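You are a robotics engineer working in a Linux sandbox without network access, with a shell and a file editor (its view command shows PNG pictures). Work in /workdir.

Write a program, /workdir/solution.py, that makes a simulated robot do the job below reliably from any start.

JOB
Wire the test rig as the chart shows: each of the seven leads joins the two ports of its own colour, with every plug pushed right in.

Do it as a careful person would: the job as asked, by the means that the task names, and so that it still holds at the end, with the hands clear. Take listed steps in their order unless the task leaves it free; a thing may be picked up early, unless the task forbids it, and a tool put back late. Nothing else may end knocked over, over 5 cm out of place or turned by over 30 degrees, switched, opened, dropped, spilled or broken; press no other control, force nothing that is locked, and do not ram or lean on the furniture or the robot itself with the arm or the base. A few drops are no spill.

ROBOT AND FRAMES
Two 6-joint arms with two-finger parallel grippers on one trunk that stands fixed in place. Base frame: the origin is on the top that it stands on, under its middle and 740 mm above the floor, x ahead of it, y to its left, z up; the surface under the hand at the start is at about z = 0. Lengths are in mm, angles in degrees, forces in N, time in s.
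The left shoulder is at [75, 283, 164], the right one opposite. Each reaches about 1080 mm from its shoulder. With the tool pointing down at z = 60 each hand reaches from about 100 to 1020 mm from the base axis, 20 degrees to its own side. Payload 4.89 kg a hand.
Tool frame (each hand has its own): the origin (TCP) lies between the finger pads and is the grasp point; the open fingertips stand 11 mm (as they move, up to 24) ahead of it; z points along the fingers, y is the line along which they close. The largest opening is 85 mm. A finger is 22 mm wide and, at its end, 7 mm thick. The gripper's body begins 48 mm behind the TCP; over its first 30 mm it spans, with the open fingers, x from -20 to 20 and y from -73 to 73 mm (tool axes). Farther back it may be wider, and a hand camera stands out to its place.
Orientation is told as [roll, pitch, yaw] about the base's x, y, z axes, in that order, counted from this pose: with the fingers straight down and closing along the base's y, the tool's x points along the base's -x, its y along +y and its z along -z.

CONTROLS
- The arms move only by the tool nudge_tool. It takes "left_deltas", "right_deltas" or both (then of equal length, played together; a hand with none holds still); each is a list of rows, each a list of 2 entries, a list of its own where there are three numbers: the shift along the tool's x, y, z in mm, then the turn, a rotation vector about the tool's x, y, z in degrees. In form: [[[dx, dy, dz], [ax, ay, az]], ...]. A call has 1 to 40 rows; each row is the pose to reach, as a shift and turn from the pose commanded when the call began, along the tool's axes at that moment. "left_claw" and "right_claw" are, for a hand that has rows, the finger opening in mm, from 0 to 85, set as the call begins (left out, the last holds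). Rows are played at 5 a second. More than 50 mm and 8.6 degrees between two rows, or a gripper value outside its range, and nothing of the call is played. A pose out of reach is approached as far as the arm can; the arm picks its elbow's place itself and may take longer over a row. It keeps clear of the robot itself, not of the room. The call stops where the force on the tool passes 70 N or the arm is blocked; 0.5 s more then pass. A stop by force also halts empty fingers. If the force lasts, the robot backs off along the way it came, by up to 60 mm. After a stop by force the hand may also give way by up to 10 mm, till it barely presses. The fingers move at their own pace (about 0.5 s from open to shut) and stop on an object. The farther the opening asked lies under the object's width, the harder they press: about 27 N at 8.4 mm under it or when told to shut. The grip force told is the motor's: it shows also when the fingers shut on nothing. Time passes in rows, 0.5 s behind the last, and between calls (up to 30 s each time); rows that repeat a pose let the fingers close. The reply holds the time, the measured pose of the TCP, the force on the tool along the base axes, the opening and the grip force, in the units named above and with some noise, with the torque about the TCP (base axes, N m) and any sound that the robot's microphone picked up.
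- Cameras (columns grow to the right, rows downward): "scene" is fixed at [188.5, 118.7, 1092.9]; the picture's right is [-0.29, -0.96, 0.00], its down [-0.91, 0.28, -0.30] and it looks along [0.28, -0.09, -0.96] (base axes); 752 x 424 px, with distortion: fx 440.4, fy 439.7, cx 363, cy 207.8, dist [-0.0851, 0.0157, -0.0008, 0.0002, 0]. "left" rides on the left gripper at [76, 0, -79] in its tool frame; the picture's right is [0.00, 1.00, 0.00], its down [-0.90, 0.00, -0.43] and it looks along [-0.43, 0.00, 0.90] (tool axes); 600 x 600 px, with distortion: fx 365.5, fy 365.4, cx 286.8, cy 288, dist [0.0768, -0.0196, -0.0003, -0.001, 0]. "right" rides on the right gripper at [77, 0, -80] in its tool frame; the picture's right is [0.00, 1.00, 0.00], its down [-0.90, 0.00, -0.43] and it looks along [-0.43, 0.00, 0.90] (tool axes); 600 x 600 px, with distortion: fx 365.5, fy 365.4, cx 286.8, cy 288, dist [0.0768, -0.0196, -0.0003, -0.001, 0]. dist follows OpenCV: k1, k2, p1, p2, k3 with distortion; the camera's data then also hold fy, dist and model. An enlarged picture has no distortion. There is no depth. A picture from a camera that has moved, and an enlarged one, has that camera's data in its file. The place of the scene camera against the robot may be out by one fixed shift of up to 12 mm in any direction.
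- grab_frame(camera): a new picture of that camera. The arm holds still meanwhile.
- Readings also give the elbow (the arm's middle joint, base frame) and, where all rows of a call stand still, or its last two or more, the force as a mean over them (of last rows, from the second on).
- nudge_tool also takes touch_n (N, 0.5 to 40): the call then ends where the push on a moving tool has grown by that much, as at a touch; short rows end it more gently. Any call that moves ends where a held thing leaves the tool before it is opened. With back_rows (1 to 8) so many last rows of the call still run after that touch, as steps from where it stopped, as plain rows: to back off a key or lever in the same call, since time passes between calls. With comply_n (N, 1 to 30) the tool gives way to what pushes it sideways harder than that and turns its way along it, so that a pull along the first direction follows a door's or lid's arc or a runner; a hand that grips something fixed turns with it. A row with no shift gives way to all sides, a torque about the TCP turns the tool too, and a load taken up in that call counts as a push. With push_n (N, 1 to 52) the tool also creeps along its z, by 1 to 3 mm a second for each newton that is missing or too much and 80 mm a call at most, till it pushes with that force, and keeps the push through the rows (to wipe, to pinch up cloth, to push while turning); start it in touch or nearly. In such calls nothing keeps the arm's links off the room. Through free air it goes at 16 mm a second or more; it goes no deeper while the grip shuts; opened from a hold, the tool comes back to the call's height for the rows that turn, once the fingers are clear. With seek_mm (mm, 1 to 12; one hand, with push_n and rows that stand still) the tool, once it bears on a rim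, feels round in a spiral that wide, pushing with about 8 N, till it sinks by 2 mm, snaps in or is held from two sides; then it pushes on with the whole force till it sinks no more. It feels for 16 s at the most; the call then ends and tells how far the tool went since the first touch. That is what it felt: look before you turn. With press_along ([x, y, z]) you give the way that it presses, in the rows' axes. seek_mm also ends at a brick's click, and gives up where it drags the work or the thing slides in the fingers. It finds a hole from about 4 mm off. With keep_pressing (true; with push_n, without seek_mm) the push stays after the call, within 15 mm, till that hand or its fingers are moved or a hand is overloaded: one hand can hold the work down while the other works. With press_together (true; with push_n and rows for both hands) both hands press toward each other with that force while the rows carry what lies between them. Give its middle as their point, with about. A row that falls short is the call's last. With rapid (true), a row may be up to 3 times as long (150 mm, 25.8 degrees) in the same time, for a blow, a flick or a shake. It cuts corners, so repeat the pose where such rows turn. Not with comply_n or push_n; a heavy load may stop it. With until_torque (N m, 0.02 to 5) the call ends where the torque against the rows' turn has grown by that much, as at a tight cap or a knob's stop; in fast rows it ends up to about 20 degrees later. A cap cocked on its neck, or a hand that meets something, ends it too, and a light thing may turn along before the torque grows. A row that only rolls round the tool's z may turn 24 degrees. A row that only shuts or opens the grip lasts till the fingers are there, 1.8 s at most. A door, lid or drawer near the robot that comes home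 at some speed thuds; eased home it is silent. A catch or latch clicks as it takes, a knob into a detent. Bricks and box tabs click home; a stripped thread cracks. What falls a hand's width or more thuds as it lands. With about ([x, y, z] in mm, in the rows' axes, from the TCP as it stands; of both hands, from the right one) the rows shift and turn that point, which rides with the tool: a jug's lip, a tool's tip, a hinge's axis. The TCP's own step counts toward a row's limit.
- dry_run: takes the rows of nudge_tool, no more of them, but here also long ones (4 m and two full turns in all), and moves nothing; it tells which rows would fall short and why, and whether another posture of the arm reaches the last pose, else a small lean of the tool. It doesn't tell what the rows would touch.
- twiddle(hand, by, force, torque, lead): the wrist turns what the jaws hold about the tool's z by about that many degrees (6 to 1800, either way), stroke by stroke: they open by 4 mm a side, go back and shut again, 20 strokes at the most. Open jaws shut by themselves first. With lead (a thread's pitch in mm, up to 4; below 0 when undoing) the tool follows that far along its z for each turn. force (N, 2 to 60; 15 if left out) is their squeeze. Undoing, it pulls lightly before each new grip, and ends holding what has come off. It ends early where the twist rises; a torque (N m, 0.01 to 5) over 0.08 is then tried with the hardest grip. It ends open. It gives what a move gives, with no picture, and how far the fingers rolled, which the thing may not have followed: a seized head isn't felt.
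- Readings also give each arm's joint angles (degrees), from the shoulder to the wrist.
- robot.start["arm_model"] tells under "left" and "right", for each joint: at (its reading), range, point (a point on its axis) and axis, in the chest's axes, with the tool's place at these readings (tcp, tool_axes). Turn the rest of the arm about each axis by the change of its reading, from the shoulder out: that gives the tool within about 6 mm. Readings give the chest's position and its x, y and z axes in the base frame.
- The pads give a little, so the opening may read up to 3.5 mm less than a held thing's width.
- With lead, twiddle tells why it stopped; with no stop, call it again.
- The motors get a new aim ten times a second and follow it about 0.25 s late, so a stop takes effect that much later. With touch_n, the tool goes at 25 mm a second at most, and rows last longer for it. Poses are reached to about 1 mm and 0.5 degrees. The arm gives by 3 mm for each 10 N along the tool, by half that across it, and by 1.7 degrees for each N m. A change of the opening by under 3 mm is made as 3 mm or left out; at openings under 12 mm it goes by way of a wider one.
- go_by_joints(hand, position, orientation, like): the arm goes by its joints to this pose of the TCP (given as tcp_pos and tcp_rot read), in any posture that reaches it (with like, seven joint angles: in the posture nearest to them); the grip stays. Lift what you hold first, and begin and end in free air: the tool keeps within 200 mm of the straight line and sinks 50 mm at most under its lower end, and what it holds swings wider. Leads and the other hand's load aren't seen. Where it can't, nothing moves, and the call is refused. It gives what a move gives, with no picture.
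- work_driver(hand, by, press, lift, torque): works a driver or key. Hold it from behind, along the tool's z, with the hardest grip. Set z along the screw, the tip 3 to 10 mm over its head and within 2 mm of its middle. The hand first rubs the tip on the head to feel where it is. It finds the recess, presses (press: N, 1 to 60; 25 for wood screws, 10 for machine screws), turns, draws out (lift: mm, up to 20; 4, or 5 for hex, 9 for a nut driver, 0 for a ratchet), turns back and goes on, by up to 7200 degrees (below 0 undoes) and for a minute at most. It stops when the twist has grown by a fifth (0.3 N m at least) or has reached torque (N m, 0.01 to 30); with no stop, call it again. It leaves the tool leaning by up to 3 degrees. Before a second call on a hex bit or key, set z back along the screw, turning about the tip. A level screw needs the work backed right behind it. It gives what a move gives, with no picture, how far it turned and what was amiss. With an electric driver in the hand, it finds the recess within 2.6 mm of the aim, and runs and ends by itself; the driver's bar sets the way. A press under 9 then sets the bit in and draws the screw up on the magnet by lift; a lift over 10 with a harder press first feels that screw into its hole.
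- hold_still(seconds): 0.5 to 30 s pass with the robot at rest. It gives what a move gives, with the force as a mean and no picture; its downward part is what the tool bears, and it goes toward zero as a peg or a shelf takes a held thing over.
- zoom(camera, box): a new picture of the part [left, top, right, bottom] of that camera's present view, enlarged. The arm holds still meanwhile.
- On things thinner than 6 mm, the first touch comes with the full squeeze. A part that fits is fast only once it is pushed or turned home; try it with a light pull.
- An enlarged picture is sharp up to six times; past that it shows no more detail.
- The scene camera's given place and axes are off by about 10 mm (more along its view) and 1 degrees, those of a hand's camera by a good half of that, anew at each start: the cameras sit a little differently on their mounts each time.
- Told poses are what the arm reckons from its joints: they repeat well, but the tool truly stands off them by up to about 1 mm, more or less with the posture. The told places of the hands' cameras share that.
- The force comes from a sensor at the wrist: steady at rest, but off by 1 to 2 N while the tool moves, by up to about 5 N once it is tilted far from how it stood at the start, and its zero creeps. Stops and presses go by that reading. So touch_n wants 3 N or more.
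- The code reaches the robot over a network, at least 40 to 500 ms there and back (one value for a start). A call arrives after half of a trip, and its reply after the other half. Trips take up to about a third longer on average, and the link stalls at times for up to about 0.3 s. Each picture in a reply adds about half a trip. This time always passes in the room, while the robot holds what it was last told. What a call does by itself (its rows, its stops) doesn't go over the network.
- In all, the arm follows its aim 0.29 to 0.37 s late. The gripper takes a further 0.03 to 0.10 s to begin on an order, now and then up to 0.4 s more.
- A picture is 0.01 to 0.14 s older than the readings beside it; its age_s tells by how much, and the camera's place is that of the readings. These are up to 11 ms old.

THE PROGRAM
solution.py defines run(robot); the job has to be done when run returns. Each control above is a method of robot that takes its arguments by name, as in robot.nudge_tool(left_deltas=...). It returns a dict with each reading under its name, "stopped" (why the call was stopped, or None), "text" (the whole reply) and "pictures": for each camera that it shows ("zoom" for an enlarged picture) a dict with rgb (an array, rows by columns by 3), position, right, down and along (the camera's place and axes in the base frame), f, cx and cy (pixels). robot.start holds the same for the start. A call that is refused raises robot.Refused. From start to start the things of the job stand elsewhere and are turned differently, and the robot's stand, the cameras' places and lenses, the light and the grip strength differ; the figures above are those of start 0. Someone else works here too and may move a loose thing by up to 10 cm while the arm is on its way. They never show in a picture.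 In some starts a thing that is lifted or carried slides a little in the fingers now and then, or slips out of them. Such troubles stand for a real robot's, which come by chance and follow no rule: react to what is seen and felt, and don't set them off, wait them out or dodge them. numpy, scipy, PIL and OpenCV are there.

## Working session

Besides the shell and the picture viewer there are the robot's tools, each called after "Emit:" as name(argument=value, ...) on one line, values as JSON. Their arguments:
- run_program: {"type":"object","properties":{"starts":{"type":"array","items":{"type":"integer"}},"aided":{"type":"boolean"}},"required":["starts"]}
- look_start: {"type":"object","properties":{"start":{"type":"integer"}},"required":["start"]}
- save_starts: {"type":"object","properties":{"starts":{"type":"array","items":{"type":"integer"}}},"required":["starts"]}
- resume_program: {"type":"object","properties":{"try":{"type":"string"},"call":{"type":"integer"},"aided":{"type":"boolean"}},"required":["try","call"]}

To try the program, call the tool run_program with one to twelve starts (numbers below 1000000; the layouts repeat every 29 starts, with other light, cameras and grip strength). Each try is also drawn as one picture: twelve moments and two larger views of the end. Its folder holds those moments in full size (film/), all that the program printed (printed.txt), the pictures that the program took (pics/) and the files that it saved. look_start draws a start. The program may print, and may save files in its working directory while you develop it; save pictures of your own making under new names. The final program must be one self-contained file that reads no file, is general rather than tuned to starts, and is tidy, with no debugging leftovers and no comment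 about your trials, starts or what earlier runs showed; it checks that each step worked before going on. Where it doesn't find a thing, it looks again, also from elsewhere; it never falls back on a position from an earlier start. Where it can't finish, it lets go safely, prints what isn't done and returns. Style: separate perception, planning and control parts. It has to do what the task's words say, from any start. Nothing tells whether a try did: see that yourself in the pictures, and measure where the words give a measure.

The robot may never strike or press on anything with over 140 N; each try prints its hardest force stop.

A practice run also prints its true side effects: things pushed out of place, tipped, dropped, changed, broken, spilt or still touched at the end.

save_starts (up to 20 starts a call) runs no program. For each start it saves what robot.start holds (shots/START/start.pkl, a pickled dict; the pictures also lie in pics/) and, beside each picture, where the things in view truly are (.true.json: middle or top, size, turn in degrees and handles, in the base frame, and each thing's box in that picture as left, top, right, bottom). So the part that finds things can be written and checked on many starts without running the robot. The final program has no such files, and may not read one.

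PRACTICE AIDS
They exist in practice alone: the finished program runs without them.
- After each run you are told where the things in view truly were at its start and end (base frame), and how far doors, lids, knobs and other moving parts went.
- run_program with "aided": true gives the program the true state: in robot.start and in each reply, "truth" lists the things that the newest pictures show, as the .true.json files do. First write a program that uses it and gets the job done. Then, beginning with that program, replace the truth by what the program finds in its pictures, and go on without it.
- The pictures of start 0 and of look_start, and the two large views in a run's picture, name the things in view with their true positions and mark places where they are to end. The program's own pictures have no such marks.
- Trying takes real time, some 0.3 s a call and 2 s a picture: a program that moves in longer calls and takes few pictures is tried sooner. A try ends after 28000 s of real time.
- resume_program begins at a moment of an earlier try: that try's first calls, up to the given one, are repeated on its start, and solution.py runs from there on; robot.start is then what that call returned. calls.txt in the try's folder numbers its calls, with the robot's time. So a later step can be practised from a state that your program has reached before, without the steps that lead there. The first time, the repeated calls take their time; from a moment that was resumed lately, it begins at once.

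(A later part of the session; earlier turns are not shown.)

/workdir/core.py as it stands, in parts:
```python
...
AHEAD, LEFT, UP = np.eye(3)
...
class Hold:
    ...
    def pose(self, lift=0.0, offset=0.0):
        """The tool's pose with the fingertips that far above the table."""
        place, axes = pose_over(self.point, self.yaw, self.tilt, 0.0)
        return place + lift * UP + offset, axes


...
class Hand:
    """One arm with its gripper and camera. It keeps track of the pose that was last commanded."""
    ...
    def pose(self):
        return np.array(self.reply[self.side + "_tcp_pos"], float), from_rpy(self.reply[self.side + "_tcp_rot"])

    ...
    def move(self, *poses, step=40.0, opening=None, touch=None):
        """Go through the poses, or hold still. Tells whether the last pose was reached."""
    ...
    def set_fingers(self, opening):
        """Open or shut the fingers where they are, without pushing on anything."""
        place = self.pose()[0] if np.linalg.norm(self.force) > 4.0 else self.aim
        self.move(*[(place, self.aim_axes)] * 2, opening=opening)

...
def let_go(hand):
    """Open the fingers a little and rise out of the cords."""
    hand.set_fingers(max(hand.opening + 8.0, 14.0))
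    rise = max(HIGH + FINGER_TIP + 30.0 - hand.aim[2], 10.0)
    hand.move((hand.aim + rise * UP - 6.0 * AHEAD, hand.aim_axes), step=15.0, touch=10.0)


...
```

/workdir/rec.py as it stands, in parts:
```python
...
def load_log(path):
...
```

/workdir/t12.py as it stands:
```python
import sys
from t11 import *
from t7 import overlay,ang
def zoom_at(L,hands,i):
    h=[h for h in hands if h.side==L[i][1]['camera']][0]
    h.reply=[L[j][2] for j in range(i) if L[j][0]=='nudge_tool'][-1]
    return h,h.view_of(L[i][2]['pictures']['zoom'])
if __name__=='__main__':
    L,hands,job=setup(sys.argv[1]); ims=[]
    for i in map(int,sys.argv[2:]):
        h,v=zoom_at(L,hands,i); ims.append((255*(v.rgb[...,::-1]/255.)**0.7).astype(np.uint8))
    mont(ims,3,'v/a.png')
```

```bash
cd /workdir && cat dev.py rec.py build.py calls.py; ls runs; python3 calls.py 030_start85 450-468 2>&1 | cut -c1-260
```

```text
import pickle as _pk2, time as _tm
np.set_printoptions(precision=1,suppress=True,linewidth=220)
_out=open('notes.txt','w'); _N=[0]; _H=[]
def _say(*a): print('%4d'%_N[0],*a,file=_out,flush=True)
_put0=Rec._put
def _put(s,n,kw,r): _N[0]+=n!='start'; _put0(s,n,kw,r)
Rec._put=_put
def _ang(a): return np.array([np.degrees(np.arcsin(a[2,0])),np.degrees(np.arctan2(a[1,0],a[0,0]))])
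def _wrap(name,after,owner=None):
    f=getattr(owner,name) if owner else globals()[name]
    def g(*a,**k):
        try: r=f(*a,**k)
        except Setback as e: _say(' !',name,str(e)[:90]); raise
        after(r,*a); return r
    if owner: setattr(owner,name,g)
    else: globals()[name]=g
def _cal(r,hands):
    _H[:]=hands
    _pk2.dump({h.side:(h.map.mount,[(p.colour,p.place,len(p.sightings)) for p in h.map.ports]) for h in hands},open('cal.pkl','wb'))
    _say('cal',[(h.side,round(h.map.error,2),round(h.map.table_z(),2),h.map.lacks(SERVES[h.side],3)) for h in hands])
_wrap('find_ports',_cal)
def _plan(s,job,table):
    _pk2.dump((_N[0],[job.ports.index(p) for p in job.filled]),open('state.pkl','ab'))
    if not s: return _say('no step')
    h=s.hold; _say('STEP t%.0f'%_H[0].reply['time_s'],s.plug.colour,s.plug.front[:2],'yaw %.0f sc %.2f'%(s.plug.yaw,s.plug.score),('-> %.0f'%s.port.place[1]) if s.port else ('SHIFT',s.goal.point-h.point),'tilt',h.tilt,'open %.0f cost %.1f sb %.0f'%(h.opening,s.cost,np.linalg.norm(h.point-s.plug.front)),'entry',h.entry[:2])
_wrap('plan',_plan,Job)
_wrap('find_lying_plug',lambda r,v,p,*_:_say('  find',turn(p.yaw*UP).T@(r[0]-p.front),_ang(r[1])-[0,p.yaw],'q%.2f'%r[2]))
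_wrap('fit_lying_plug',lambda r,v,k,f,a,*_:k.dent and _say('  fit',a.T@(r[0]-f),_ang(r[1])-[0,_ang(a)[1]],'q%.2f'%r[2]))
_wrap('grip',lambda r,h,hold,*_:_say('  grip z %.1f w %.1f tilt %.0f'%(h.pose()[0][2]-hold.pose()[0][2],h.opening,hold.tilt),h.reply[h.side+'_finger_force']))
_fits=[]
_wrap('fit_plug',lambda r,v,k,f,a,s:_fits.append((a.T@(r[0]-f),_ang(r[1])-_ang(a),round(r[2],2))))
_wrap('look_again',lambda r,h,g:_say('  again',_fits[-2][2],*_fits[-1],'SLID' if r is not g else ''))
_wrap('start_in',lambda r,h,g,p:_say('  start %.1f'%g.depth(h,p),h.force))
_wrap('seek',lambda r,h:_say('  SEEK',h.force,h.reply['stopped']),Hand)
_mv=Hand.move; _tr=[]
def _move(s,*p,**k):
    r=_mv(s,*p,**k); _tr.append(round(-s.force[0])); return r
Hand.move=_move
_ph=push_home
def push_home(h,g,p):
    _tr.clear(); r=_ph(h,g,p); _say('  push',_tr[:-2],'over %.1f'%(g.depth(h,p)+6-g.kind.pin_length),h.sounds,'' if r else 'NOSNAP'); return r
_wrap('fit_plug_in_port',lambda r,v,p:_say('  port',p.colour,'%.0f'%p.place[1],*((r[0]-p.place,_ang(r[1])) if r else ['EMPTY']),'q%.2f'%max(f[2] for f in _fits[-5:])))
for _n in('plug_in','shift_plug','push_again','look_at_port'): _wrap(_n,lambda *a:None)
import pickle as _pk, cv2 as _cv
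class Rec:
    """dev only: logs every reply"""
    def __init__(s,robot,name='log.pkl'):
        s._r=robot; s.start=robot.start; s.Refused=robot.Refused; s._f=open(name,'wb'); s._put('start',{},robot.start)
    def _put(s,n,kw,r):
        q=dict(r); q['pictures']={c:{**p,'rgb':_cv.imencode('.png',p['rgb'])[1].tobytes()} for c,p in r.get('pictures',{}).items()}
        _pk.dump((n,kw,q),s._f); s._f.flush()
    def __getattr__(s,n):
        f=getattr(s._r,n)
        def g(**kw):
            r=f(**kw); s._put(n,kw,r); return r
        return g
def load_log(path):
    import numpy as np
    out=[]
    with open(path,'rb') as f:
        while True:
            try: n,kw,r=_pk.load(f)
            except EOFError: break
            for p in r['pictures'].values(): p['rgb']=_cv.imdecode(np.frombuffer(p['rgb'],np.uint8),1)
            out.append((n,kw,r))
    return out
import sys,glob
dev=sys.argv[1:] 
src=''.join(open(f).read() for f in sorted(glob.glob('src/*.py')))
open('core.py','w').write(src)
if dev:
    src+='\n'+open('rec.py').read()
    for d in dev:
        if d!='rec': src+='\n'+open(d).read()
    src+='\n_run=run\ndef run(robot):\n    _run(Rec(robot))\n'
open('solution.py','w').write(src)
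import sys
from rec import load_log
import numpy as np
np.set_printoptions(precision=2,suppress=True,linewidth=200)
L=load_log(sys.argv[1]+'/log.pkl')
for rng in sys.argv[2:]:
    a,b=map(int,rng.split('-'))
    for i in range(a,b+1):
        n,kw,r=L[i]
        if n!='nudge_tool': print(i,n,kw if n!='dry_run' else ''); continue
        for side in ('left','right'):
            if side+'_deltas' in kw:
                print(i,'t%.1f'%r['time_s'],side[0],len(kw[side+'_deltas']),r[side+'_tcp_pos'],r[side+'_tcp_rot'],'F',r[side+'_contact_force'],'M',r[side+'_moment'],'w',r[side+'_gripper_width'],{k:v for k,v in kw.items() if 'deltas' not in k},r.get('heard',''),(r['stopped'] or '')[11:60])
003_start0
004_start0
005_start0
006_start0
007_start0
008_start0
009_start0
010_start17
010_start2
010_start23
010_start7
011_start10
011_start17
011_start2
011_start24
011_start26
011_start5
012_start0
012_start18
013_start18
014_start18
015_start18
016_start18
017_start18
018_start18
019_start18
020_start0
020_start17
021_start17
022_start17
023_start17
024_start17
025_start0
026_start1
026_start3
026_start34
026_start46
027_start11
027_start12
027_start13
027_start14
027_start15
027_start16
027_start19
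027_start4
027_start56
027_start6
027_start8
027_start9
028_start20
028_start21
028_start22
028_start25
028_start28
028_start31
028_start36
028_start39
028_start47
028_start52
028_start53
028_start55
029_start21
030_start29
030_start32
030_start35
030_start38
030_start43
030_start45
030_start50
030_start51
030_start63
030_start75
030_start82
030_start85
Traceback (most recent call last):
  File "/workdir/calls.py", line 5, in <module>
    L=load_log(sys.argv[1]+'/log.pkl')
  File "/workdir/rec.py", line 17, in load_log
    with open(path,'rb') as f:
         ~~~~^^^^^^^^^^^
FileNotFoundError: [Errno 2] No such file or directory: '030_start85/log.pkl'
```

```bash
cd /workdir && python3 calls.py runs/030_start85 445-468 2>&1 | cut -c1-260; grep -n "" runs/030_start85/notes.txt | awk '$2>430 && $2<470' | cut -c1-200; ls runs/030_start85 | head -20; df -h /workdir | tail -1
```

```text
445 t766.8 l 5 [433.0, 4.9, 224.2] [0.2, 25.0, 0.0] F [1.2, 0.5, -0.9] M [-0.11, 0.28, 0.06] w 84.7 {'left_claw': 85.0, 'right_claw': 85.0}  
445 t766.8 r 5 [431.4, -438.6, 224.8] [0.2, 25.0, 0.2] F [0.1, 0.6, -0.8] M [-0.09, 0.09, 0.01] w 84.7 {'left_claw': 85.0, 'right_claw': 85.0}  
446 grab_frame {'camera': 'left'}
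447 grab_frame {'camera': 'right'}
448 t773.7 l 9 [380.8, 334.0, 220.5] [0.1, 0.3, 0.0] F [0.4, -0.3, -0.1] M [0.05, 0.08, -0.01] w 84.7 {}  
449 dry_run 
450 t776.2 r 6 [397.8, -278.7, 82.1] [-0.1, 0.2, -11.7] F [0.0, -0.4, -0.3] M [0.06, 0.0, -0.01] w 0.0 {'right_claw': 0.0}  
451 t779.2 r 8 [400.5, -266.5, 41.1] [0.0, 0.0, -11.7] F [0.5, -0.1, -0.7] M [0.03, 0.07, -0.01] w 0.0 {'touch_n': 7.0}  
452 t781.1 r 2 [400.4, -266.6, 41.0] [0.0, 0.0, -11.7] F [0.5, -0.1, -0.8] M [0.01, 0.06, -0.01] w 29.9 {'right_claw': 30.0}  
453 t782.3 r 1 [400.4, -266.7, 36.4] [0.0, 0.0, -11.7] F [-0.3, 0.2, -0.3] M [-0.01, -0.05, -0.01] w 29.9 {'touch_n': 8.0}  
454 t784.8 r 8 [401.0, -267.0, 24.7] [0.1, 0.0, -11.7] F [0.2, -0.4, 0.7] M [0.04, 0.01, -0.01] w 29.9 {'touch_n': 4.5}  row 8 (right hand): the force on the tool changed
455 t786.0 r 1 [401.0, -267.0, 24.8] [0.1, 0.0, -11.7] F [-0.1, -0.4, -0.1] M [0.05, -0.02, -0.02] w 29.9 {}  
456 t787.5 r 2 [401.0, -267.0, 24.9] [0.1, 0.0, -11.7] F [0.2, 0.1, 0.1] M [-0.04, -0.01, -0.02] w 20.0 {'right_claw': 0.0}  
457 t791.2 r 10 [397.7, -278.8, 82.9] [0.1, 0.0, -11.7] F [0.0, 0.3, -1.5] M [-0.03, 0.02, -0.02] w 20.0 {'touch_n': 7.0}  
458 t795.8 r 12 [339.9, -207.2, 82.2] [-0.3, -0.1, 0.1] F [1.9, -1.1, -1.4] M [0.01, -0.07, -0.02] w 20.0 {'touch_n': 7.0}  
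459 t799.0 r 10 [340.5, -207.4, 25.7] [-0.1, -0.1, 0.0] F [2.0, -0.7, 2.2] M [0.04, -0.09, -0.03] w 20.0 {'touch_n': 5.0}  
460 t800.5 r 2 [340.6, -206.7, 25.7] [-0.1, -0.2, -0.1] F [2.6, -1.0, 2.2] M [0.05, -0.09, -0.06] w 27.5 {'right_claw': 28.0}  
461 t805.1 r 6 [337.0, -207.5, 106.2] [-0.4, -0.7, -0.2] F [7.0, -0.8, -3.5] M [-0.17, -0.13, -0.15] w 27.5 {'touch_n': 10.0}  row 6 (right hand): the force on the tool changed
462 t806.7 l 5 [406.0, 334.0, 223.8] [0.1, 11.7, 0.1] F [0.7, 0.2, -0.4] M [-0.02, 0.15, 0.01] w 84.7 {'left_claw': 85.0, 'right_claw': 85.0}  row 4 (right hand): the force on the tool passed 
462 t806.7 r 5 [379.6, -183.4, 141.2] [-3.5, 9.4, -1.0] F [0.8, -0.3, -0.4] M [0.05, 0.14, -0.01] w 77.7 {'left_claw': 85.0, 'right_claw': 85.0}  row 4 (right hand): the force on the tool passed 
463 grab_frame {'camera': 'left'}
464 grab_frame {'camera': 'right'}
465 t809.7 l 5 [430.6, 169.0, 225.2] [0.2, 24.8, -0.2] F [1.1, 0.7, -0.7] M [-0.14, 0.25, 0.06] w 84.7 {'left_claw': 85.0, 'right_claw': 85.0}  
465 t809.7 r 5 [430.9, -272.9, 225.1] [-0.1, 25.0, -0.3] F [-0.1, 0.5, -0.9] M [-0.08, 0.09, 0.01] w 85.1 {'left_claw': 85.0, 'right_claw': 85.0}  
466 grab_frame {'camera': 'left'}
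467 grab_frame {'camera': 'right'}
468 t812.9 l 5 [433.6, 4.5, 225.2] [0.1, 25.2, 0.2] F [1.5, 0.4, -0.6] M [-0.09, 0.32, 0.04] w 84.7 {'left_claw': 85.0, 'right_claw': 85.0}  
468 t812.9 r 5 [431.1, -438.6, 224.6] [0.0, 25.0, -0.3] F [0.8, 0.5, -0.3] M [-0.07, 0.16, 0.0] w 85.1 {'left_claw': 85.0, 'right_claw': 85.0}  
81: 434   again 0.64 [ 0.2 -0.   0.4] [0.1 0. ] 0.64 
82: 435   start 5.2 [-5.3 -0.1  0.9]
83: 438   push [12] over -0.1 ['snap'] 
84: 447 STEP t767 blue [ 408.2 -268.5] yaw -12 sc 0.93 ('SHIFT', array([-60.,  60.,   0.])) tilt 0 open 30 cost 33.3 sb 8 entry [ -2.4 -11.8]
85: 456   grip z 0.9 w 20.0 tilt 0 44.2
cal.pkl
calls.txt
film
film.png
log.pkl
notes.txt
pics
printed.txt
solution.py
state.pkl
/dev/vda        252G   11G   71G  13% /
```

```bash
cd /workdir && cat stops.py anom.py verify.py; python3 stops.py runs/027* runs/028* runs/030* 2>&1 | cut -c1-220 | head -80
```

```text
import sys
from rec import load_log
import numpy as np
for d in sys.argv[1:]:
    L=load_log(d+'/log.pkl')
    for i,(n,kw,r) in enumerate(L):
        s=r.get('stopped') or ''
        if (s and 'as much as was asked' not in s and 'sank' not in s) or 'out of reach' in r.get('text',''):
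            side='left' if 'left hand' in (s or r['text']) else 'right'
            print(d[5:],i,(s or 'OUT OF REACH '+str([v for k,v in r.items() if 'reach' in k]))[:130],r[side+'_tcp_pos'],r[side+'_tcp_rot'],r[side+'_gripper_width'],[k for k in kw if 'deltas' not in k])
import sys,re
for d in sys.argv[1:]:
    L=open(d+'/notes.txt').read().splitlines(); print('==',d,'steps',sum('STEP' in l for l in L),'shifts',sum('SHIFT' in l for l in L))
    last=None
    for i,l in enumerate(L):
        if 'STEP' in l: last=l
        q=re.search(r'q(\d\.\d\d)',l)
        low=q and float(q.group(1))<0.47
        gap=re.search(r'port \w+ -?\d+ \[\s*(-?\d+\.\d*)',l)
        if (' ! ' in l and 'plug_in' not in l and 'shift_plug' not in l) or any(k in l for k in('NOSNAP','SLID','SEEK','EMPTY','no step','cal ')) or low or (gap and float(gap.group(1))<-1.45):
            if last and ' port ' not in l: print(last[:150]); last=None
            print(l[:120])
import sys,re
from t12 import *
ims=[]
for d in sys.argv[1:]:
    N=open(d+'/notes.txt').read().splitlines()
    cur=None; snap={}; last={}
    for l in N:
        m=re.search(r'STEP t\d+ (\w+) .*-> (-?\d+)',l)
        if m: cur=(m[1],round(int(m[2])))
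        m=re.search(r'^ *(\d+)   port (\w+) (-?\d+) (\[\s*(-?\d+\.\d*)|EMPTY)',l)
        if m: cur=(m[2],int(m[3])); last[cur]=(int(m[1]),m[5])
        if ' push ' in l and "'snap'" in l: snap[cur]=snap.get(cur,0)+1
    print(d[5:],'ports',len(last),'no snap heard:',[(k,last[k][1]) for k in last if k not in snap],'twice:',[k for k in snap if snap[k]>1],'blue/green gaps',[last[k][1] for k in last if k[0] in('blue','green')])
    L,hands,job=setup(d)
    for k in sorted(last,key=lambda k:k[1]):
        if k[0] in('blue','green'):
            h,v=zoom_at(L,hands,last[k][0]); im=cv2.resize((255*(v.rgb[...,::-1]/255.)**0.7).astype(np.uint8),(190,190),interpolation=cv2.INTER_AREA)
            cv2.putText(im,d.split('start')[1],(3,185),0,0.5,(0,255,255),1); ims.append(im)
mont(ims,8,'v/a.png')
027_start14 264 stopped in row 9 (left hand): the held thing left the tool; the commanded pose is now the measured one [344.5, 309.4, 84.4] [-0.1, -10.1, 31.7] 0.0 ['touch_n']
027_start19 17 OUT OF REACH ["row 3 (row 3: the arm would meet the robot's body; short by 15.0 mm and 7.0 degrees)"] [365.6, 354.3, 174.9] [0.8, -34.9, -12.9] 85.1 ['left_claw', 'right_claw']
027_start19 20 OUT OF REACH ["row 1 (row 1: the arm would meet the robot's body; short by 12.0 mm and 7.0 degrees)"] [365.4, 354.5, 174.9] [0.8, -34.9, -12.9] 85.1 ['left_claw', 'right_claw']
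027_start56 533 stopped in row 6 (right hand): the held thing left the tool; the commanded pose is now the measured one [373.0, -140.9, 53.8] [0.0, -0.1, 16.1] 0.0 ['touch_n']
027_start56 554 stopped in row 4 (right hand): the held thing left the tool; the commanded pose is now the measured one [375.6, -135.6, 39.8] [0.0, 0.0, 20.1] 0.0 ['touch_n']
028_start21 1 stopped in row 4 (left hand): the force on the tool passed its limit at 87 N (the readings are from after the stop); the commanded [656.6, 334.6, 292.4] [-5.1, 2.8, 4.9] 85.1 ['left_claw', 'right_claw']
028_start22 247 stopped in row 9 (left hand): the held thing left the tool; the commanded pose is now the measured one [440.1, 114.0, 84.8] [-0.1, -12.0, 10.3] 0.0 ['touch_n']
028_start31 17 OUT OF REACH ["row 3 (row 3: the arm would meet the robot's body; short by 16.0 mm and 7.0 degrees)"] [365.8, 354.8, 175.3] [0.7, -35.1, -13.1] 85.1 ['left_claw', 'right_claw']
028_start31 20 OUT OF REACH ["row 1 (row 1: the arm would meet the robot's body; short by 13.0 mm and 7.0 degrees)"] [365.5, 354.9, 175.3] [0.7, -35.1, -13.0] 85.1 ['left_claw', 'right_claw']
028_start47 17 OUT OF REACH ["row 2 (row 2: the arm would meet the robot's body; short by 3.0 mm and 1.0 degrees)"] [365.3, 355.2, 177.4] [0.7, -35.6, -11.9] 85.3 ['left_claw', 'right_claw']
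028_start47 20 OUT OF REACH ["row 1 (row 1: the arm would meet the robot's body; short by 13.0 mm and 7.0 degrees)"] [365.0, 355.4, 177.3] [0.7, -35.6, -11.8] 85.3 ['left_claw', 'right_claw']
030_start75 17 OUT OF REACH ["row 1 (row 1: the arm would meet the robot's body; short by 6.0 mm and 3.0 degrees)", "row 1 (row 1: the arm would  [313.1, 239.4, 174.5] [0.5, -39.0, -3.3] 85.1 ['left_claw', 'right_claw']
030_start75 20 OUT OF REACH ["row 1 (row 1: the arm would meet the robot's body; short by 17.0 mm and 8.0 degrees)", "row 1 (row 1: the arm would [313.1, 239.3, 174.4] [0.5, -38.9, -3.3] 85.1 ['left_claw', 'right_claw']
030_start75 660 stopped in row 9 (right hand): the held thing left the tool; the commanded pose is now the measured one [262.9, -219.9, 84.4] [0.1, -17.4, -31.7] 0.0 ['touch_n']
030_start85 462 stopped in row 4 (right hand): the force on the tool passed its limit at 113 N (the readings are from after the stop); the command [379.6, -183.4, 141.2] [-3.5, 9.4, -1.0] 77.7 ['left_claw', 'right_claw']
```

```bash
cd /workdir && ls runs/030_start85/film runs/030_start85/pics | head -60; sed -n 455,470p runs/030_start85/calls.txt | cut -c1-200; python3 - <<'E'
from rec import load_log
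import cv2,numpy as np
L=load_log('runs/030_start85/log.pkl')
for i in range(455,468):
    print(i,L[i][0],list(L[i][2]['pictures'].keys()))
print(L[461][2]['text']); print(L[462][2]['text'])
E
```

```text
runs/030_start85/film:
00_0s.png
01_50s.png
02_87s.png
03_147s.png
04_213s.png
05_335s.png
06_467s.png
07_690s.png
08_807s.png
09_994s.png
10_1164s.png
11_1398s.png

runs/030_start85/pics:
000_left.json
000_left.png
000_right.json
000_right.png
000_scene.json
000_scene.png
003_left.json
003_left.png
004_right.json
004_right.png
007_left.json
007_left.png
008_right.json
008_right.png
011_left.json
011_left.png
012_right.json
012_right.png
014_left.json
014_left.png
015_right.json
015_right.png
018_left.json
018_left.png
019_right.json
019_right.png
021_left.json
021_left.png
022_right.json
022_right.png
025_left.json
025_left.png
026_right.json
026_right.png
029_left.json
029_left.png
032_left.json
032_left.png
034_left.json
034_left.png
037_left.json
037_left.png
039_left.json
039_left.png
041_left.json
455 786.0 s nudge_tool
456 787.5 s nudge_tool
457 791.2 s nudge_tool
458 795.8 s nudge_tool
459 799.0 s nudge_tool
460 800.5 s nudge_tool
461 805.1 s nudge_tool
462 806.7 s nudge_tool
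463 807.0 s grab_frame
464 807.5 s grab_frame
465 809.7 s nudge_tool
466 810.1 s grab_frame
467 810.6 s grab_frame
468 812.9 s nudge_tool
469 813.3 s grab_frame
470 813.8 s grab_frame
455 nudge_tool []
456 nudge_tool []
457 nudge_tool []
458 nudge_tool []
459 nudge_tool []
460 nudge_tool []
461 nudge_tool []
462 nudge_tool []
463 grab_frame ['left']
464 grab_frame ['right']
465 nudge_tool []
466 grab_frame ['left']
467 grab_frame ['right']
time_s: 805.1
left_tcp_pos: [380.8, 334.0, 220.5]
left_tcp_rot: [0.1, 0.3, 0.0]
left_contact_force: [0.3, -0.5, 0.2]
left_moment: [0.07, 0.05, -0.01]
left_gripper_width: 84.7
left_finger_force: 0.0
left_joint angles: [-8.7, -24.6, 0.0, 127.5, 102.6, 90.1, -8.7]
left_elbow: [-113.9, 386.1, 550.0]
right_tcp_pos: [337.0, -207.5, 106.2]
right_tcp_rot: [-0.4, -0.7, -0.2]
right_contact_force: [7.0, -0.8, -3.5]
right_moment: [-0.17, -0.13, -0.15]
right_gripper_width: 27.5
right_finger_force: 0.0
right_joint angles: [15.4, -13.0, 0.0, 139.0, 126.6, 90.6, 15.5]
right_elbow: [-34.0, -439.0, 578.2]
right joints allow a turn about the tool's z of: [160.0, -190.0]
chest position: [-0.0, 0.0, 163.9]
chest axes: [[1.0, 0.0, 0.0], [0.0, 1.0, 0.0], [0.0, 0.0, 1.0]]
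stopped in row 6 (right hand): the force on the tool changed by as much as was asked; the commanded pose now lies on the row's line, as far along as the tool got
time_s: 806.7
left_tcp_pos: [406.0, 334.0, 223.8]
left_tcp_rot: [0.1, 11.7, 0.1]
left_contact_force: [0.7, 0.2, -0.4]
left_moment: [-0.02, 0.15, 0.01]
left_gripper_width: 84.7
left_finger_force: 0.0
left_joint angles: [-7.0, -13.1, 0.0, 117.4, 92.7, 91.5, -6.8]
left_elbow: [-35.1, 400.9, 578.0]
right_tcp_pos: [379.6, -183.4, 141.2]
right_tcp_rot: [-3.5, 9.4, -1.0]
right_contact_force: [0.8, -0.3, -0.4]
right_moment: [0.05, 0.14, -0.01]
right_gripper_width: 77.7
right_finger_force: 0.2
right_joint angles: [17.1, -3.2, 0.0, 122.4, 109.2, 90.4, 17.8]
right_elbow: [36.1, -419.9, 588.0]
left joints allow a turn about the tool's z of: [160.0, -180.0]
right joints allow a turn about the tool's z of: [150.0, -190.0]
chest position: [0.4, 0.1, 163.9]
chest axes: [[1.0, 0.0001, 0.0], [-0.0001, 1.0, 0.0], [0.0, 0.0, 1.0]]
stops so far: 1, the hardest at 113 N
stopped in row 4 (right hand): the force on the tool passed its limit at 113 N (the readings are from after the stop); the commanded pose is now the measured one
```

```bash
cd /workdir && python3 - <<'E'
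from rec import load_log
import cv2,numpy as np
L=load_log('runs/030_start85/log.pkl')
ims=[L[447][2]['pictures']['right']['rgb'],L[444][2]['pictures']['right']['rgb'],L[464][2]['pictures']['right']['rgb'],L[467][2]['pictures']['right']['rgb']]
f=cv2.imread('runs/030_start85/film/08_807s.png'); print(f.shape)
im=np.vstack([np.hstack(ims[:2]),np.hstack(ims[2:])])[...,::-1]
cv2.imwrite('v/a.png',im)
E
```

```text
(400, 640, 3)
```

View /workdir/v/a.png

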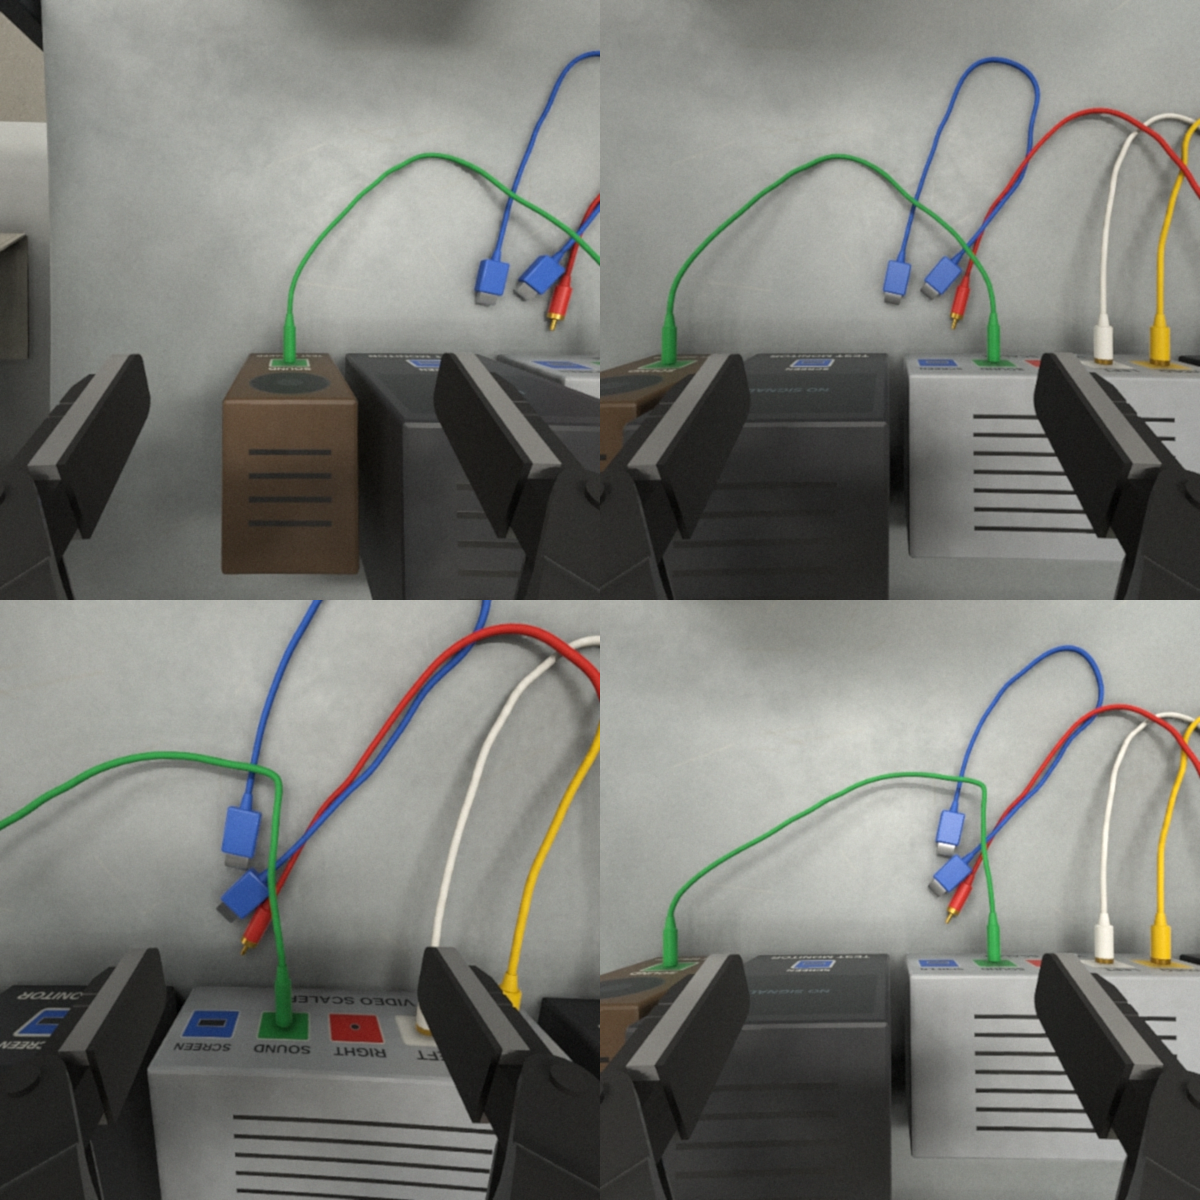

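View /workdir/runs/030_start85/film/08_807s.png

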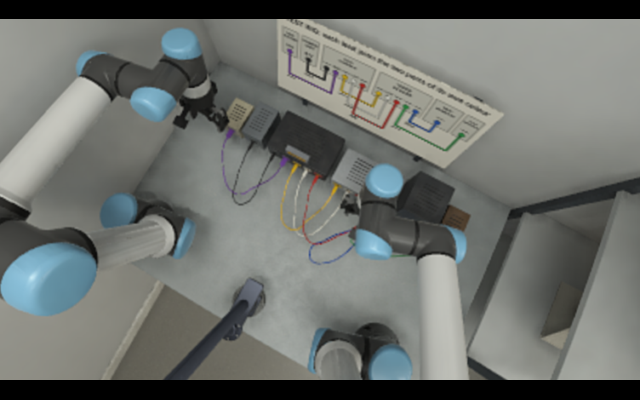

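```bash
cd /workdir && cat > exp8.py <<'E'
def run(robot):
    import cv2
    hand=Hand(robot,'right',set())
    def snap(name):
        p=robot.grab_frame(camera='right')['pictures']['right']['rgb']
        cv2.imwrite(name+'.png',p[...,::-1])
    def say(t): print(t,hand.pose()[0].round(1),'F',hand.force,hand.reply['right_moment'],hand.opening,(hand.reply['stopped'] or '')[:70])
    say('start'); snap('e0')
    p=robot.zoom(camera='right',box=[200,250,380,430])['pictures']['zoom']['rgb']; cv2.imwrite('e1.png',p[...,::-1])
    hand.move(); say('hold')
    hand.move((hand.aim-25*UP+8*AHEAD,hand.aim_axes),touch=8.0); say('slack'); snap('e2')
    hand.set_fingers(60.0); say('open'); snap('e3')
    hand.move((hand.aim+80*UP,hand.aim_axes),touch=8.0); say('rise'); snap('e4')
    hand.move((hand.aim+30*UP,hand.aim_axes),touch=8.0); say('rise'); snap('e5')
E
python3 build.py >/dev/null; cat core.py exp8.py > solution.py
```

```text
(no output)
```

Emit:
resume_program(try="030_start85", call=461)

```text
start 85: the program ran to its end; ended at 819 s after 11 calls; force stops 0; side effects: none; picture: runs/031_start85/film.png
truly, at the start (base frame, mm): purple rig lead middle [195.0, 292.0, 3.0]; purple rig plug middle [310.0, 334.0, 5.0], turned -87.0 degrees; purple rig plug middle [315.0, 251.0, 5.0], turned -93.0 degrees; black rig lead middle [290.0, 240.0, 3.0]; black rig plug middle [399.0, 288.0, 5.0], turned -89.0 degrees; black rig plug middle [412.0, 223.0, 5.0], turned -80.0 degrees; yellow rig lead middle [267.0, 101.0, 3.0]; yellow rig plug middle [389.0, 108.0, 6.0], turned -102.0 degrees; yellow rig plug middle [375.0, 43.0, 6.0], turned -102.0 degrees; white rig lead middle [291.0, -83.0, 3.0]; white rig plug middle [401.0, -32.0, 6.0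], turned -81.0 degrees; white rig plug middle [412.0, -97.0, 6.0], turned -81.0 degrees; red rig lead middle [283.0, -233.0, 5.0]; red rig plug middle [361.0, -146.0, 6.0], turned -62.0 degrees; red rig plug middle [405.0, -200.0, 6.0], turned -62.0 degrees; blue rig lead middle [279.0, -266.0, 3.0]
truly, at the end (base frame, mm): purple rig lead middle [341.0, 229.0, 26.0]; purple rig plug middle [446.0, 335.0, 42.0], turned -90.0 degrees; purple rig plug middle [446.0, 122.0, 42.0], turned -90.0 degrees; black rig lead middle [332.0, 201.0, 21.0]; black rig plug middle [446.0, 248.0, 42.0], turned -90.0 degrees; black rig plug middle [446.0, 164.0, 42.0], turned -90.0 degrees; yellow rig lead middle [334.0, 6.0, 23.0]; yellow rig plug middle [446.0, 80.0, 42.0], turned -90.0 degrees; yellow rig plug middle [446.0, -72.0, 42.0], turned -90.0 degrees; white rig lead middle [335.0, -38.0, 22.0]; white rig plug middle [446.0, 40.0, 42.0], turned -90.0 degrees; white rig plug middle [446.0, -112.0, 42.0], turned -90.0 degrees; red rig lead middle [324.0, -87.0, 15.0]; red rig plug middle [446.0, 0.0, 42.0], turned -89.0 degrees; red rig plug middle [413.0, -212.0, 6.0], turned -118.0 degrees; blue rig lead middle [277.0, -155.0, 3.0]
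start [ 337.1 -207.6  106.6] F [ 7.  -0.8 -3.5] [-0.17, -0.13, -0.15] 27.5 stopped in row 6 (right hand): the force on the tool changed by as muc
hold [ 336.7 -207.3  106. ] F [ 6.8 -1.1 -3.7] [-0.12, -0.17, -0.15] 27.5 
slack [ 342.4 -206.8   81.4] F [ 0.   0.3 -0.2] [-0.04, -0.01, -0.01] 27.5 
open [ 342.3 -206.8   81.5] F [-0.1  0.3 -0.3] [-0.04, -0.02, -0.01] 59.6 
rise [ 342.2 -206.9  161.6] F [-0.5  0.5 -1.2] [-0.08, -0.06, -0.03] 59.6 
rise [ 342.3 -206.9  191.3] F [-0.1  0.2 -1. ] [-0.03, 0.0, -0.03] 59.6
```

```bash
cd /workdir && ls runs/031_start85 && python3 - <<'E'
import cv2,numpy as np
ims=[cv2.resize(cv2.imread('runs/031_start85/e%d.png'%i),(500,500)) for i in range(6)]
im=np.vstack([np.hstack(ims[:3]),np.hstack(ims[3:])])
cv2.imwrite('v/a.png',(255*(im/255.)**0.8).astype(np.uint8))
E
```

```text
calls.txt
e0.png
e1.png
e2.png
e3.png
e4.png
e5.png
film
film.png
pics
printed.txt
solution.py
```

View /workdir/v/a.png

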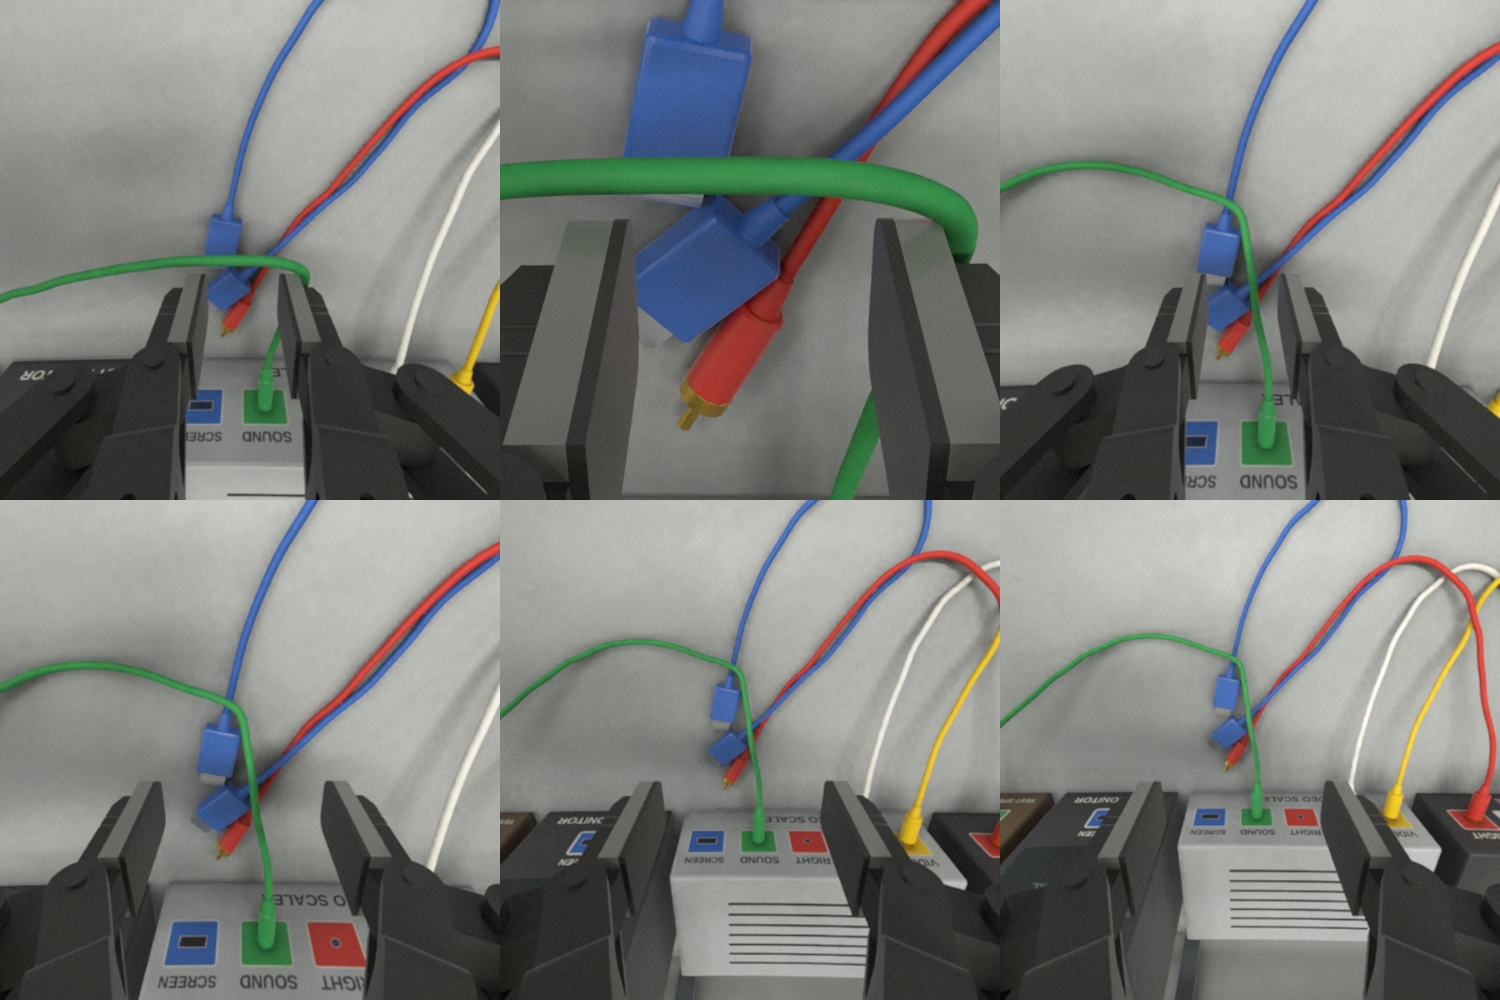

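```bash
cd /workdir && grep -n -A7 "STEP.*black" runs/030_start35/notes.txt | cut -c1-170; grep "port black" runs/030_start35/notes.txt
```

```text
11: 143 STEP t204 black [392.3 215.3] yaw -9 sc 0.90 -> 215 tilt 12 open 20 cost 0.5 sb 19 entry [0. 0.]
12- 148   find [-0.2 -0.9  0. ] [-0.9 -0.2] q0.61
13- 152   grip z 1.1 w 10.0 tilt 11 31.9
14- 153   fit [0.3 0.8 0. ] [-0.7  0.1] q0.68
15- 157   again 0.67 [-0.1 -0.4  0.1] [-0.2 -0.1] 0.67 
16- 158   start 4.1 [-9.4  1.7  1.2]
17- 161   push [11] over 0.5 ['snap'] 
18- 170 STEP t250 purple [413.5 389.3] yaw 11 sc 0.96 -> 386 tilt 12 open 26 cost 0.5 sb 19 entry [0. 0.]
--
32: 228 STEP t347 black [424.5 287.1] yaw -8 sc 0.82 -> 299 tilt 12 open 20 cost 0.5 sb 19 entry [0. 0.]
33- 233   find [ 0.6 -1.   0. ] [-0.8 -0.2] q0.62
34- 237   grip z 1.4 w 10.0 tilt 11 31.7
35- 238   fit [-0.4  1.  -0. ] [-0.9 -0.1] q0.66
36- 242   again 0.65 [ 0.4 -0.3 -0.2] [0.1 0. ] 0.65 
37- 243   start 2.9 [-11.4   2.    2.5]
38- 247   push [22, 19] over -0.0 ['snap'] 
39- 256 STEP t392 red [ 351.4 -145.3] yaw -17 sc 0.91 -> -102 tilt 12 open 21 cost 0.5 sb 19 entry [0. 0.]
 753   port black 215 [-0.3 -0.5  0. ] [-0.5 -0.5] q0.52
 755   port black 299 [ 0.  -0.1 -0.7] [2.3 1.8] q0.60
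```

```bash
cd /workdir && python3 calls.py runs/030_start35 241-248 | cut -c1-230; cat > exp8.py <<'E'
def run(robot):
    hand=Hand(robot,'left',set())
    def say(t): print(t,hand.pose()[0].round(1),'F',hand.force,hand.opening,hand.sounds,(hand.reply['stopped'] or '')[:70],[ (t['name'],t.get('middle')) for t in hand.reply.get('truth',[]) if 'black' in t.get('name','') and 'plug' in t['name']])
    say('start')
    import json
    def tr():
        r=robot.grab_frame(camera='left'); print([t for t in r.get('truth',[]) if 'black' in str(t) and 'plug' in str(t)])
    tr()
    p=hand.aim.copy()
    for d in (7.5,10.,12.5):
        hand.move((p+d*AHEAD,hand.aim_axes),step=1.5,touch=24.); say('push'); tr()
    let_go(hand); say('let go'); tr()
E
cat core.py exp8.py > solution.py
```

```text
241 t372.5 l 5 [422.3, 297.8, 63.9] [0.0, -12.3, 0.1] F [-0.1, -0.3, -0.1] M [0.07, 0.02, 0.04] w 10.0 {'touch_n': 8.0}  
242 zoom {'camera': 'left', 'box': [207, 304, 369, 467]}
243 t376.0 l 9 [432.1, 297.8, 63.2] [0.1, -11.8, 0.2] F [-11.4, 2.0, 2.5] M [-0.08, 0.15, -0.01] w 10.0 {'touch_n': 15.0}  
244 t377.7 l 4 [434.6, 298.0, 62.4] [0.1, -11.0, 0.1] F [-21.9, 0.9, 1.2] M [0.01, 0.37, 0.03] w 10.0 {'touch_n': 24.0}  
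245 t379.0 l 2 [438.0, 297.8, 61.8] [0.0, -11.1, 0.1] F [-18.6, 0.8, 1.4] M [-0.04, 0.35, 0.0] w 10.0 {'touch_n': 24.0} snap 
246 t380.4 l 2 [438.1, 297.7, 61.9] [0.3, -12.1, 0.0] F [0.2, 0.1, 0.0] M [0.01, 0.05, 0.0] w 18.0 {'left_claw': 18.0}  
247 t383.4 l 4 [431.6, 298.6, 111.7] [0.3, -12.1, 0.0] F [-0.3, -0.4, -1.5] M [0.07, -0.05, 0.0] w 18.0 {'touch_n': 10.0}  
248 t386.1 l 9 [431.9, 385.5, 224.7] [-0.2, 25.1, 0.0] F [0.3, 0.8, -0.5] M [-0.09, 0.04, -0.01] w 85.2 {'left_claw': 85.0, 'right_claw': 85.0}  
248 t386.1 r 9 [431.0, -57.9, 224.3] [-0.3, 25.1, 0.1] F [-0.7, 0.4, 1.2] M [-0.03, -0.19, 0.01] w 85.2 {'left_claw': 85.0, 'right_claw': 85.0}  
```

Emit:
resume_program(try="030_start35", call=245, aided=true)

```text
start 35: the program ran to its end; ended at 389 s after 10 calls; force stops 0; side effects: none; picture: runs/032_start35/film.png
truly, at the start (base frame, mm): purple rig lead middle [287.0, 335.0, 3.0]; purple rig plug middle [399.0, 386.0, 5.0], turned -79.0 degrees; purple rig plug middle [406.0, 323.0, 5.0], turned -82.0 degrees; black rig lead middle [261.0, 264.0, 4.0]; black rig plug middle [376.0, 278.0, 5.0], turned -103.0 degrees; black rig plug middle [378.0, 216.0, 5.0], turned -99.0 degrees; yellow rig lead middle [286.0, 86.0, 5.0]; yellow rig plug middle [396.0, 136.0, 6.0], turned -82.0 degrees; yellow rig plug middle [405.0, 70.0, 6.0], turned -82.0 degrees; white rig lead middle [198.0, 116.0, 3.0]; white rig plug middle [320.0, 120.0, 6.0], turned -104.0 degrees; white rig plug middle [305.0, 56.0, 6.0], turned -104.0 degrees; red rig lead middle [236.0, -76.0, 3.0]; red rig plug middle [358.0, -78.0, 6.0], turned -107.0 degrees; red rig plug middle [339.0, -141.0, 6.0], turned -107.0 degrees; blue rig lead middle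 [162.0, -194.0, 3.0]
truly, at the end (base frame, mm): purple rig lead middle [331.0, 335.0, 20.0]; purple rig plug middle [446.0, 385.0, 42.0], turned -90.0 degrees; purple rig plug middle [437.0, 328.0, 9.0], turned -71.0 degrees; black rig lead middle [331.0, 257.0, 22.0]; black rig plug middle [446.0, 298.0, 42.0], turned -90.0 degrees; black rig plug middle [446.0, 214.0, 42.0], turned -90.0 degrees; yellow rig lead middle [311.0, 46.0, 14.0]; yellow rig plug middle [395.0, 137.0, 6.0], turned -84.0 degrees; yellow rig plug middle [446.0, -22.0, 42.0], turned -90.0 degrees; white rig lead middle [199.0, 115.0, 3.0]; white rig plug middle [321.0, 116.0, 6.0], turned -103.0 degrees; white rig plug middle [305.0, 59.0, 6.0], turned -102.0 degrees; red rig lead middle [236.0, -76.0, 3.0]; red rig plug middle [358.0, -78.0, 6.0], turned -107.0 degrees; red rig plug middle [339.0, -141.0, 6.0], turned -107.0 degrees; blue rig lead middle [203.0, -210.0, 3.0]
start [437.8 298.   61.6] F [-18.6   0.8   1.4] 10.0 []  [('black rig plug', None), ('black rig plug', None)]
[{'name': 'black rig plug', 'centre': [445.0, 298.0, 41.0], 'size': [10.0, 10.0, 46.0], 'yaw': -90.0, 'tilt': 93, 'foot_top_z': [34.0, 47.0]}, {'name': 'black rig plug', 'centre': [446.0, 214.0, 42.0], 'size': [10.0, 10.0, 46.0], 'yaw': -90.0, 'tilt': 91, 'foot_top_z': [37.0, 47.0]}]
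push [443.1 297.8  62. ] F [-25.6   1.5   0.6] 10.0 []  [('black rig plug', None), ('black rig plug', None)]
[{'name': 'black rig plug', 'centre': [446.0, 298.0, 41.0], 'size': [10.0, 10.0, 46.0], 'yaw': -90.0, 'tilt': 92, 'foot_top_z': [35.0, 47.0]}, {'name': 'black rig plug', 'centre': [446.0, 214.0, 42.0], 'size': [10.0, 10.0, 46.0], 'yaw': -90.0, 'tilt': 91, 'foot_top_z': [37.0, 47.0]}]
push [444.8 297.8  62.3] F [-30.1   1.9   2. ] 10.0 []  [('black rig plug', None), ('black rig plug', None)]
[{'name': 'black rig plug', 'centre': [446.0, 298.0, 42.0], 'size': [10.0, 10.0, 46.0], 'yaw': -90.0, 'tilt': 91, 'foot_top_z': [36.0, 47.0]}, {'name': 'black rig plug', 'centre': [446.0, 214.0, 42.0], 'size': [10.0, 10.0, 46.0], 'yaw': -90.0, 'tilt': 91, 'foot_top_z': [37.0, 47.0]}]
push [444.9 297.8  62.4] F [-37.1   2.9   3.6] 10.0 []  [('black rig plug', None), ('black rig plug', None)]
[{'name': 'black rig plug', 'centre': [446.0, 298.0, 42.0], 'size': [10.0, 10.0, 46.0], 'yaw': -90.0, 'tilt': 91, 'foot_top_z': [36.0, 47.0]}, {'name': 'black rig plug', 'centre': [446.0, 214.0, 42.0], 'size': [10.0, 10.0, 46.0], 'yaw': -90.0, 'tilt': 91, 'foot_top_z': [37.0, 47.0]}]
let go [444.5 297.6  80.4] F [ 0.2  0.5 -0.6] 18.0 [] stopped in row 3 (left hand): the force on the tool changed by as much [('black rig plug', None), ('black rig plug', None)]
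[{'name': 'black rig plug', 'centre': [446.0, 298.0, 42.0], 'size': [10.0, 10.0, 46.0], 'yaw': -90.0, 'tilt': 91, 'foot_top_z': [36.0, 47.0]}, {'name': 'black rig plug', 'centre': [446.0, 214.0, 42.0], 'size': [10.0, 10.0, 46.0], 'yaw': -90.0, 'tilt': 91, 'foot_top_z': [37.0, 47.0]}]
```

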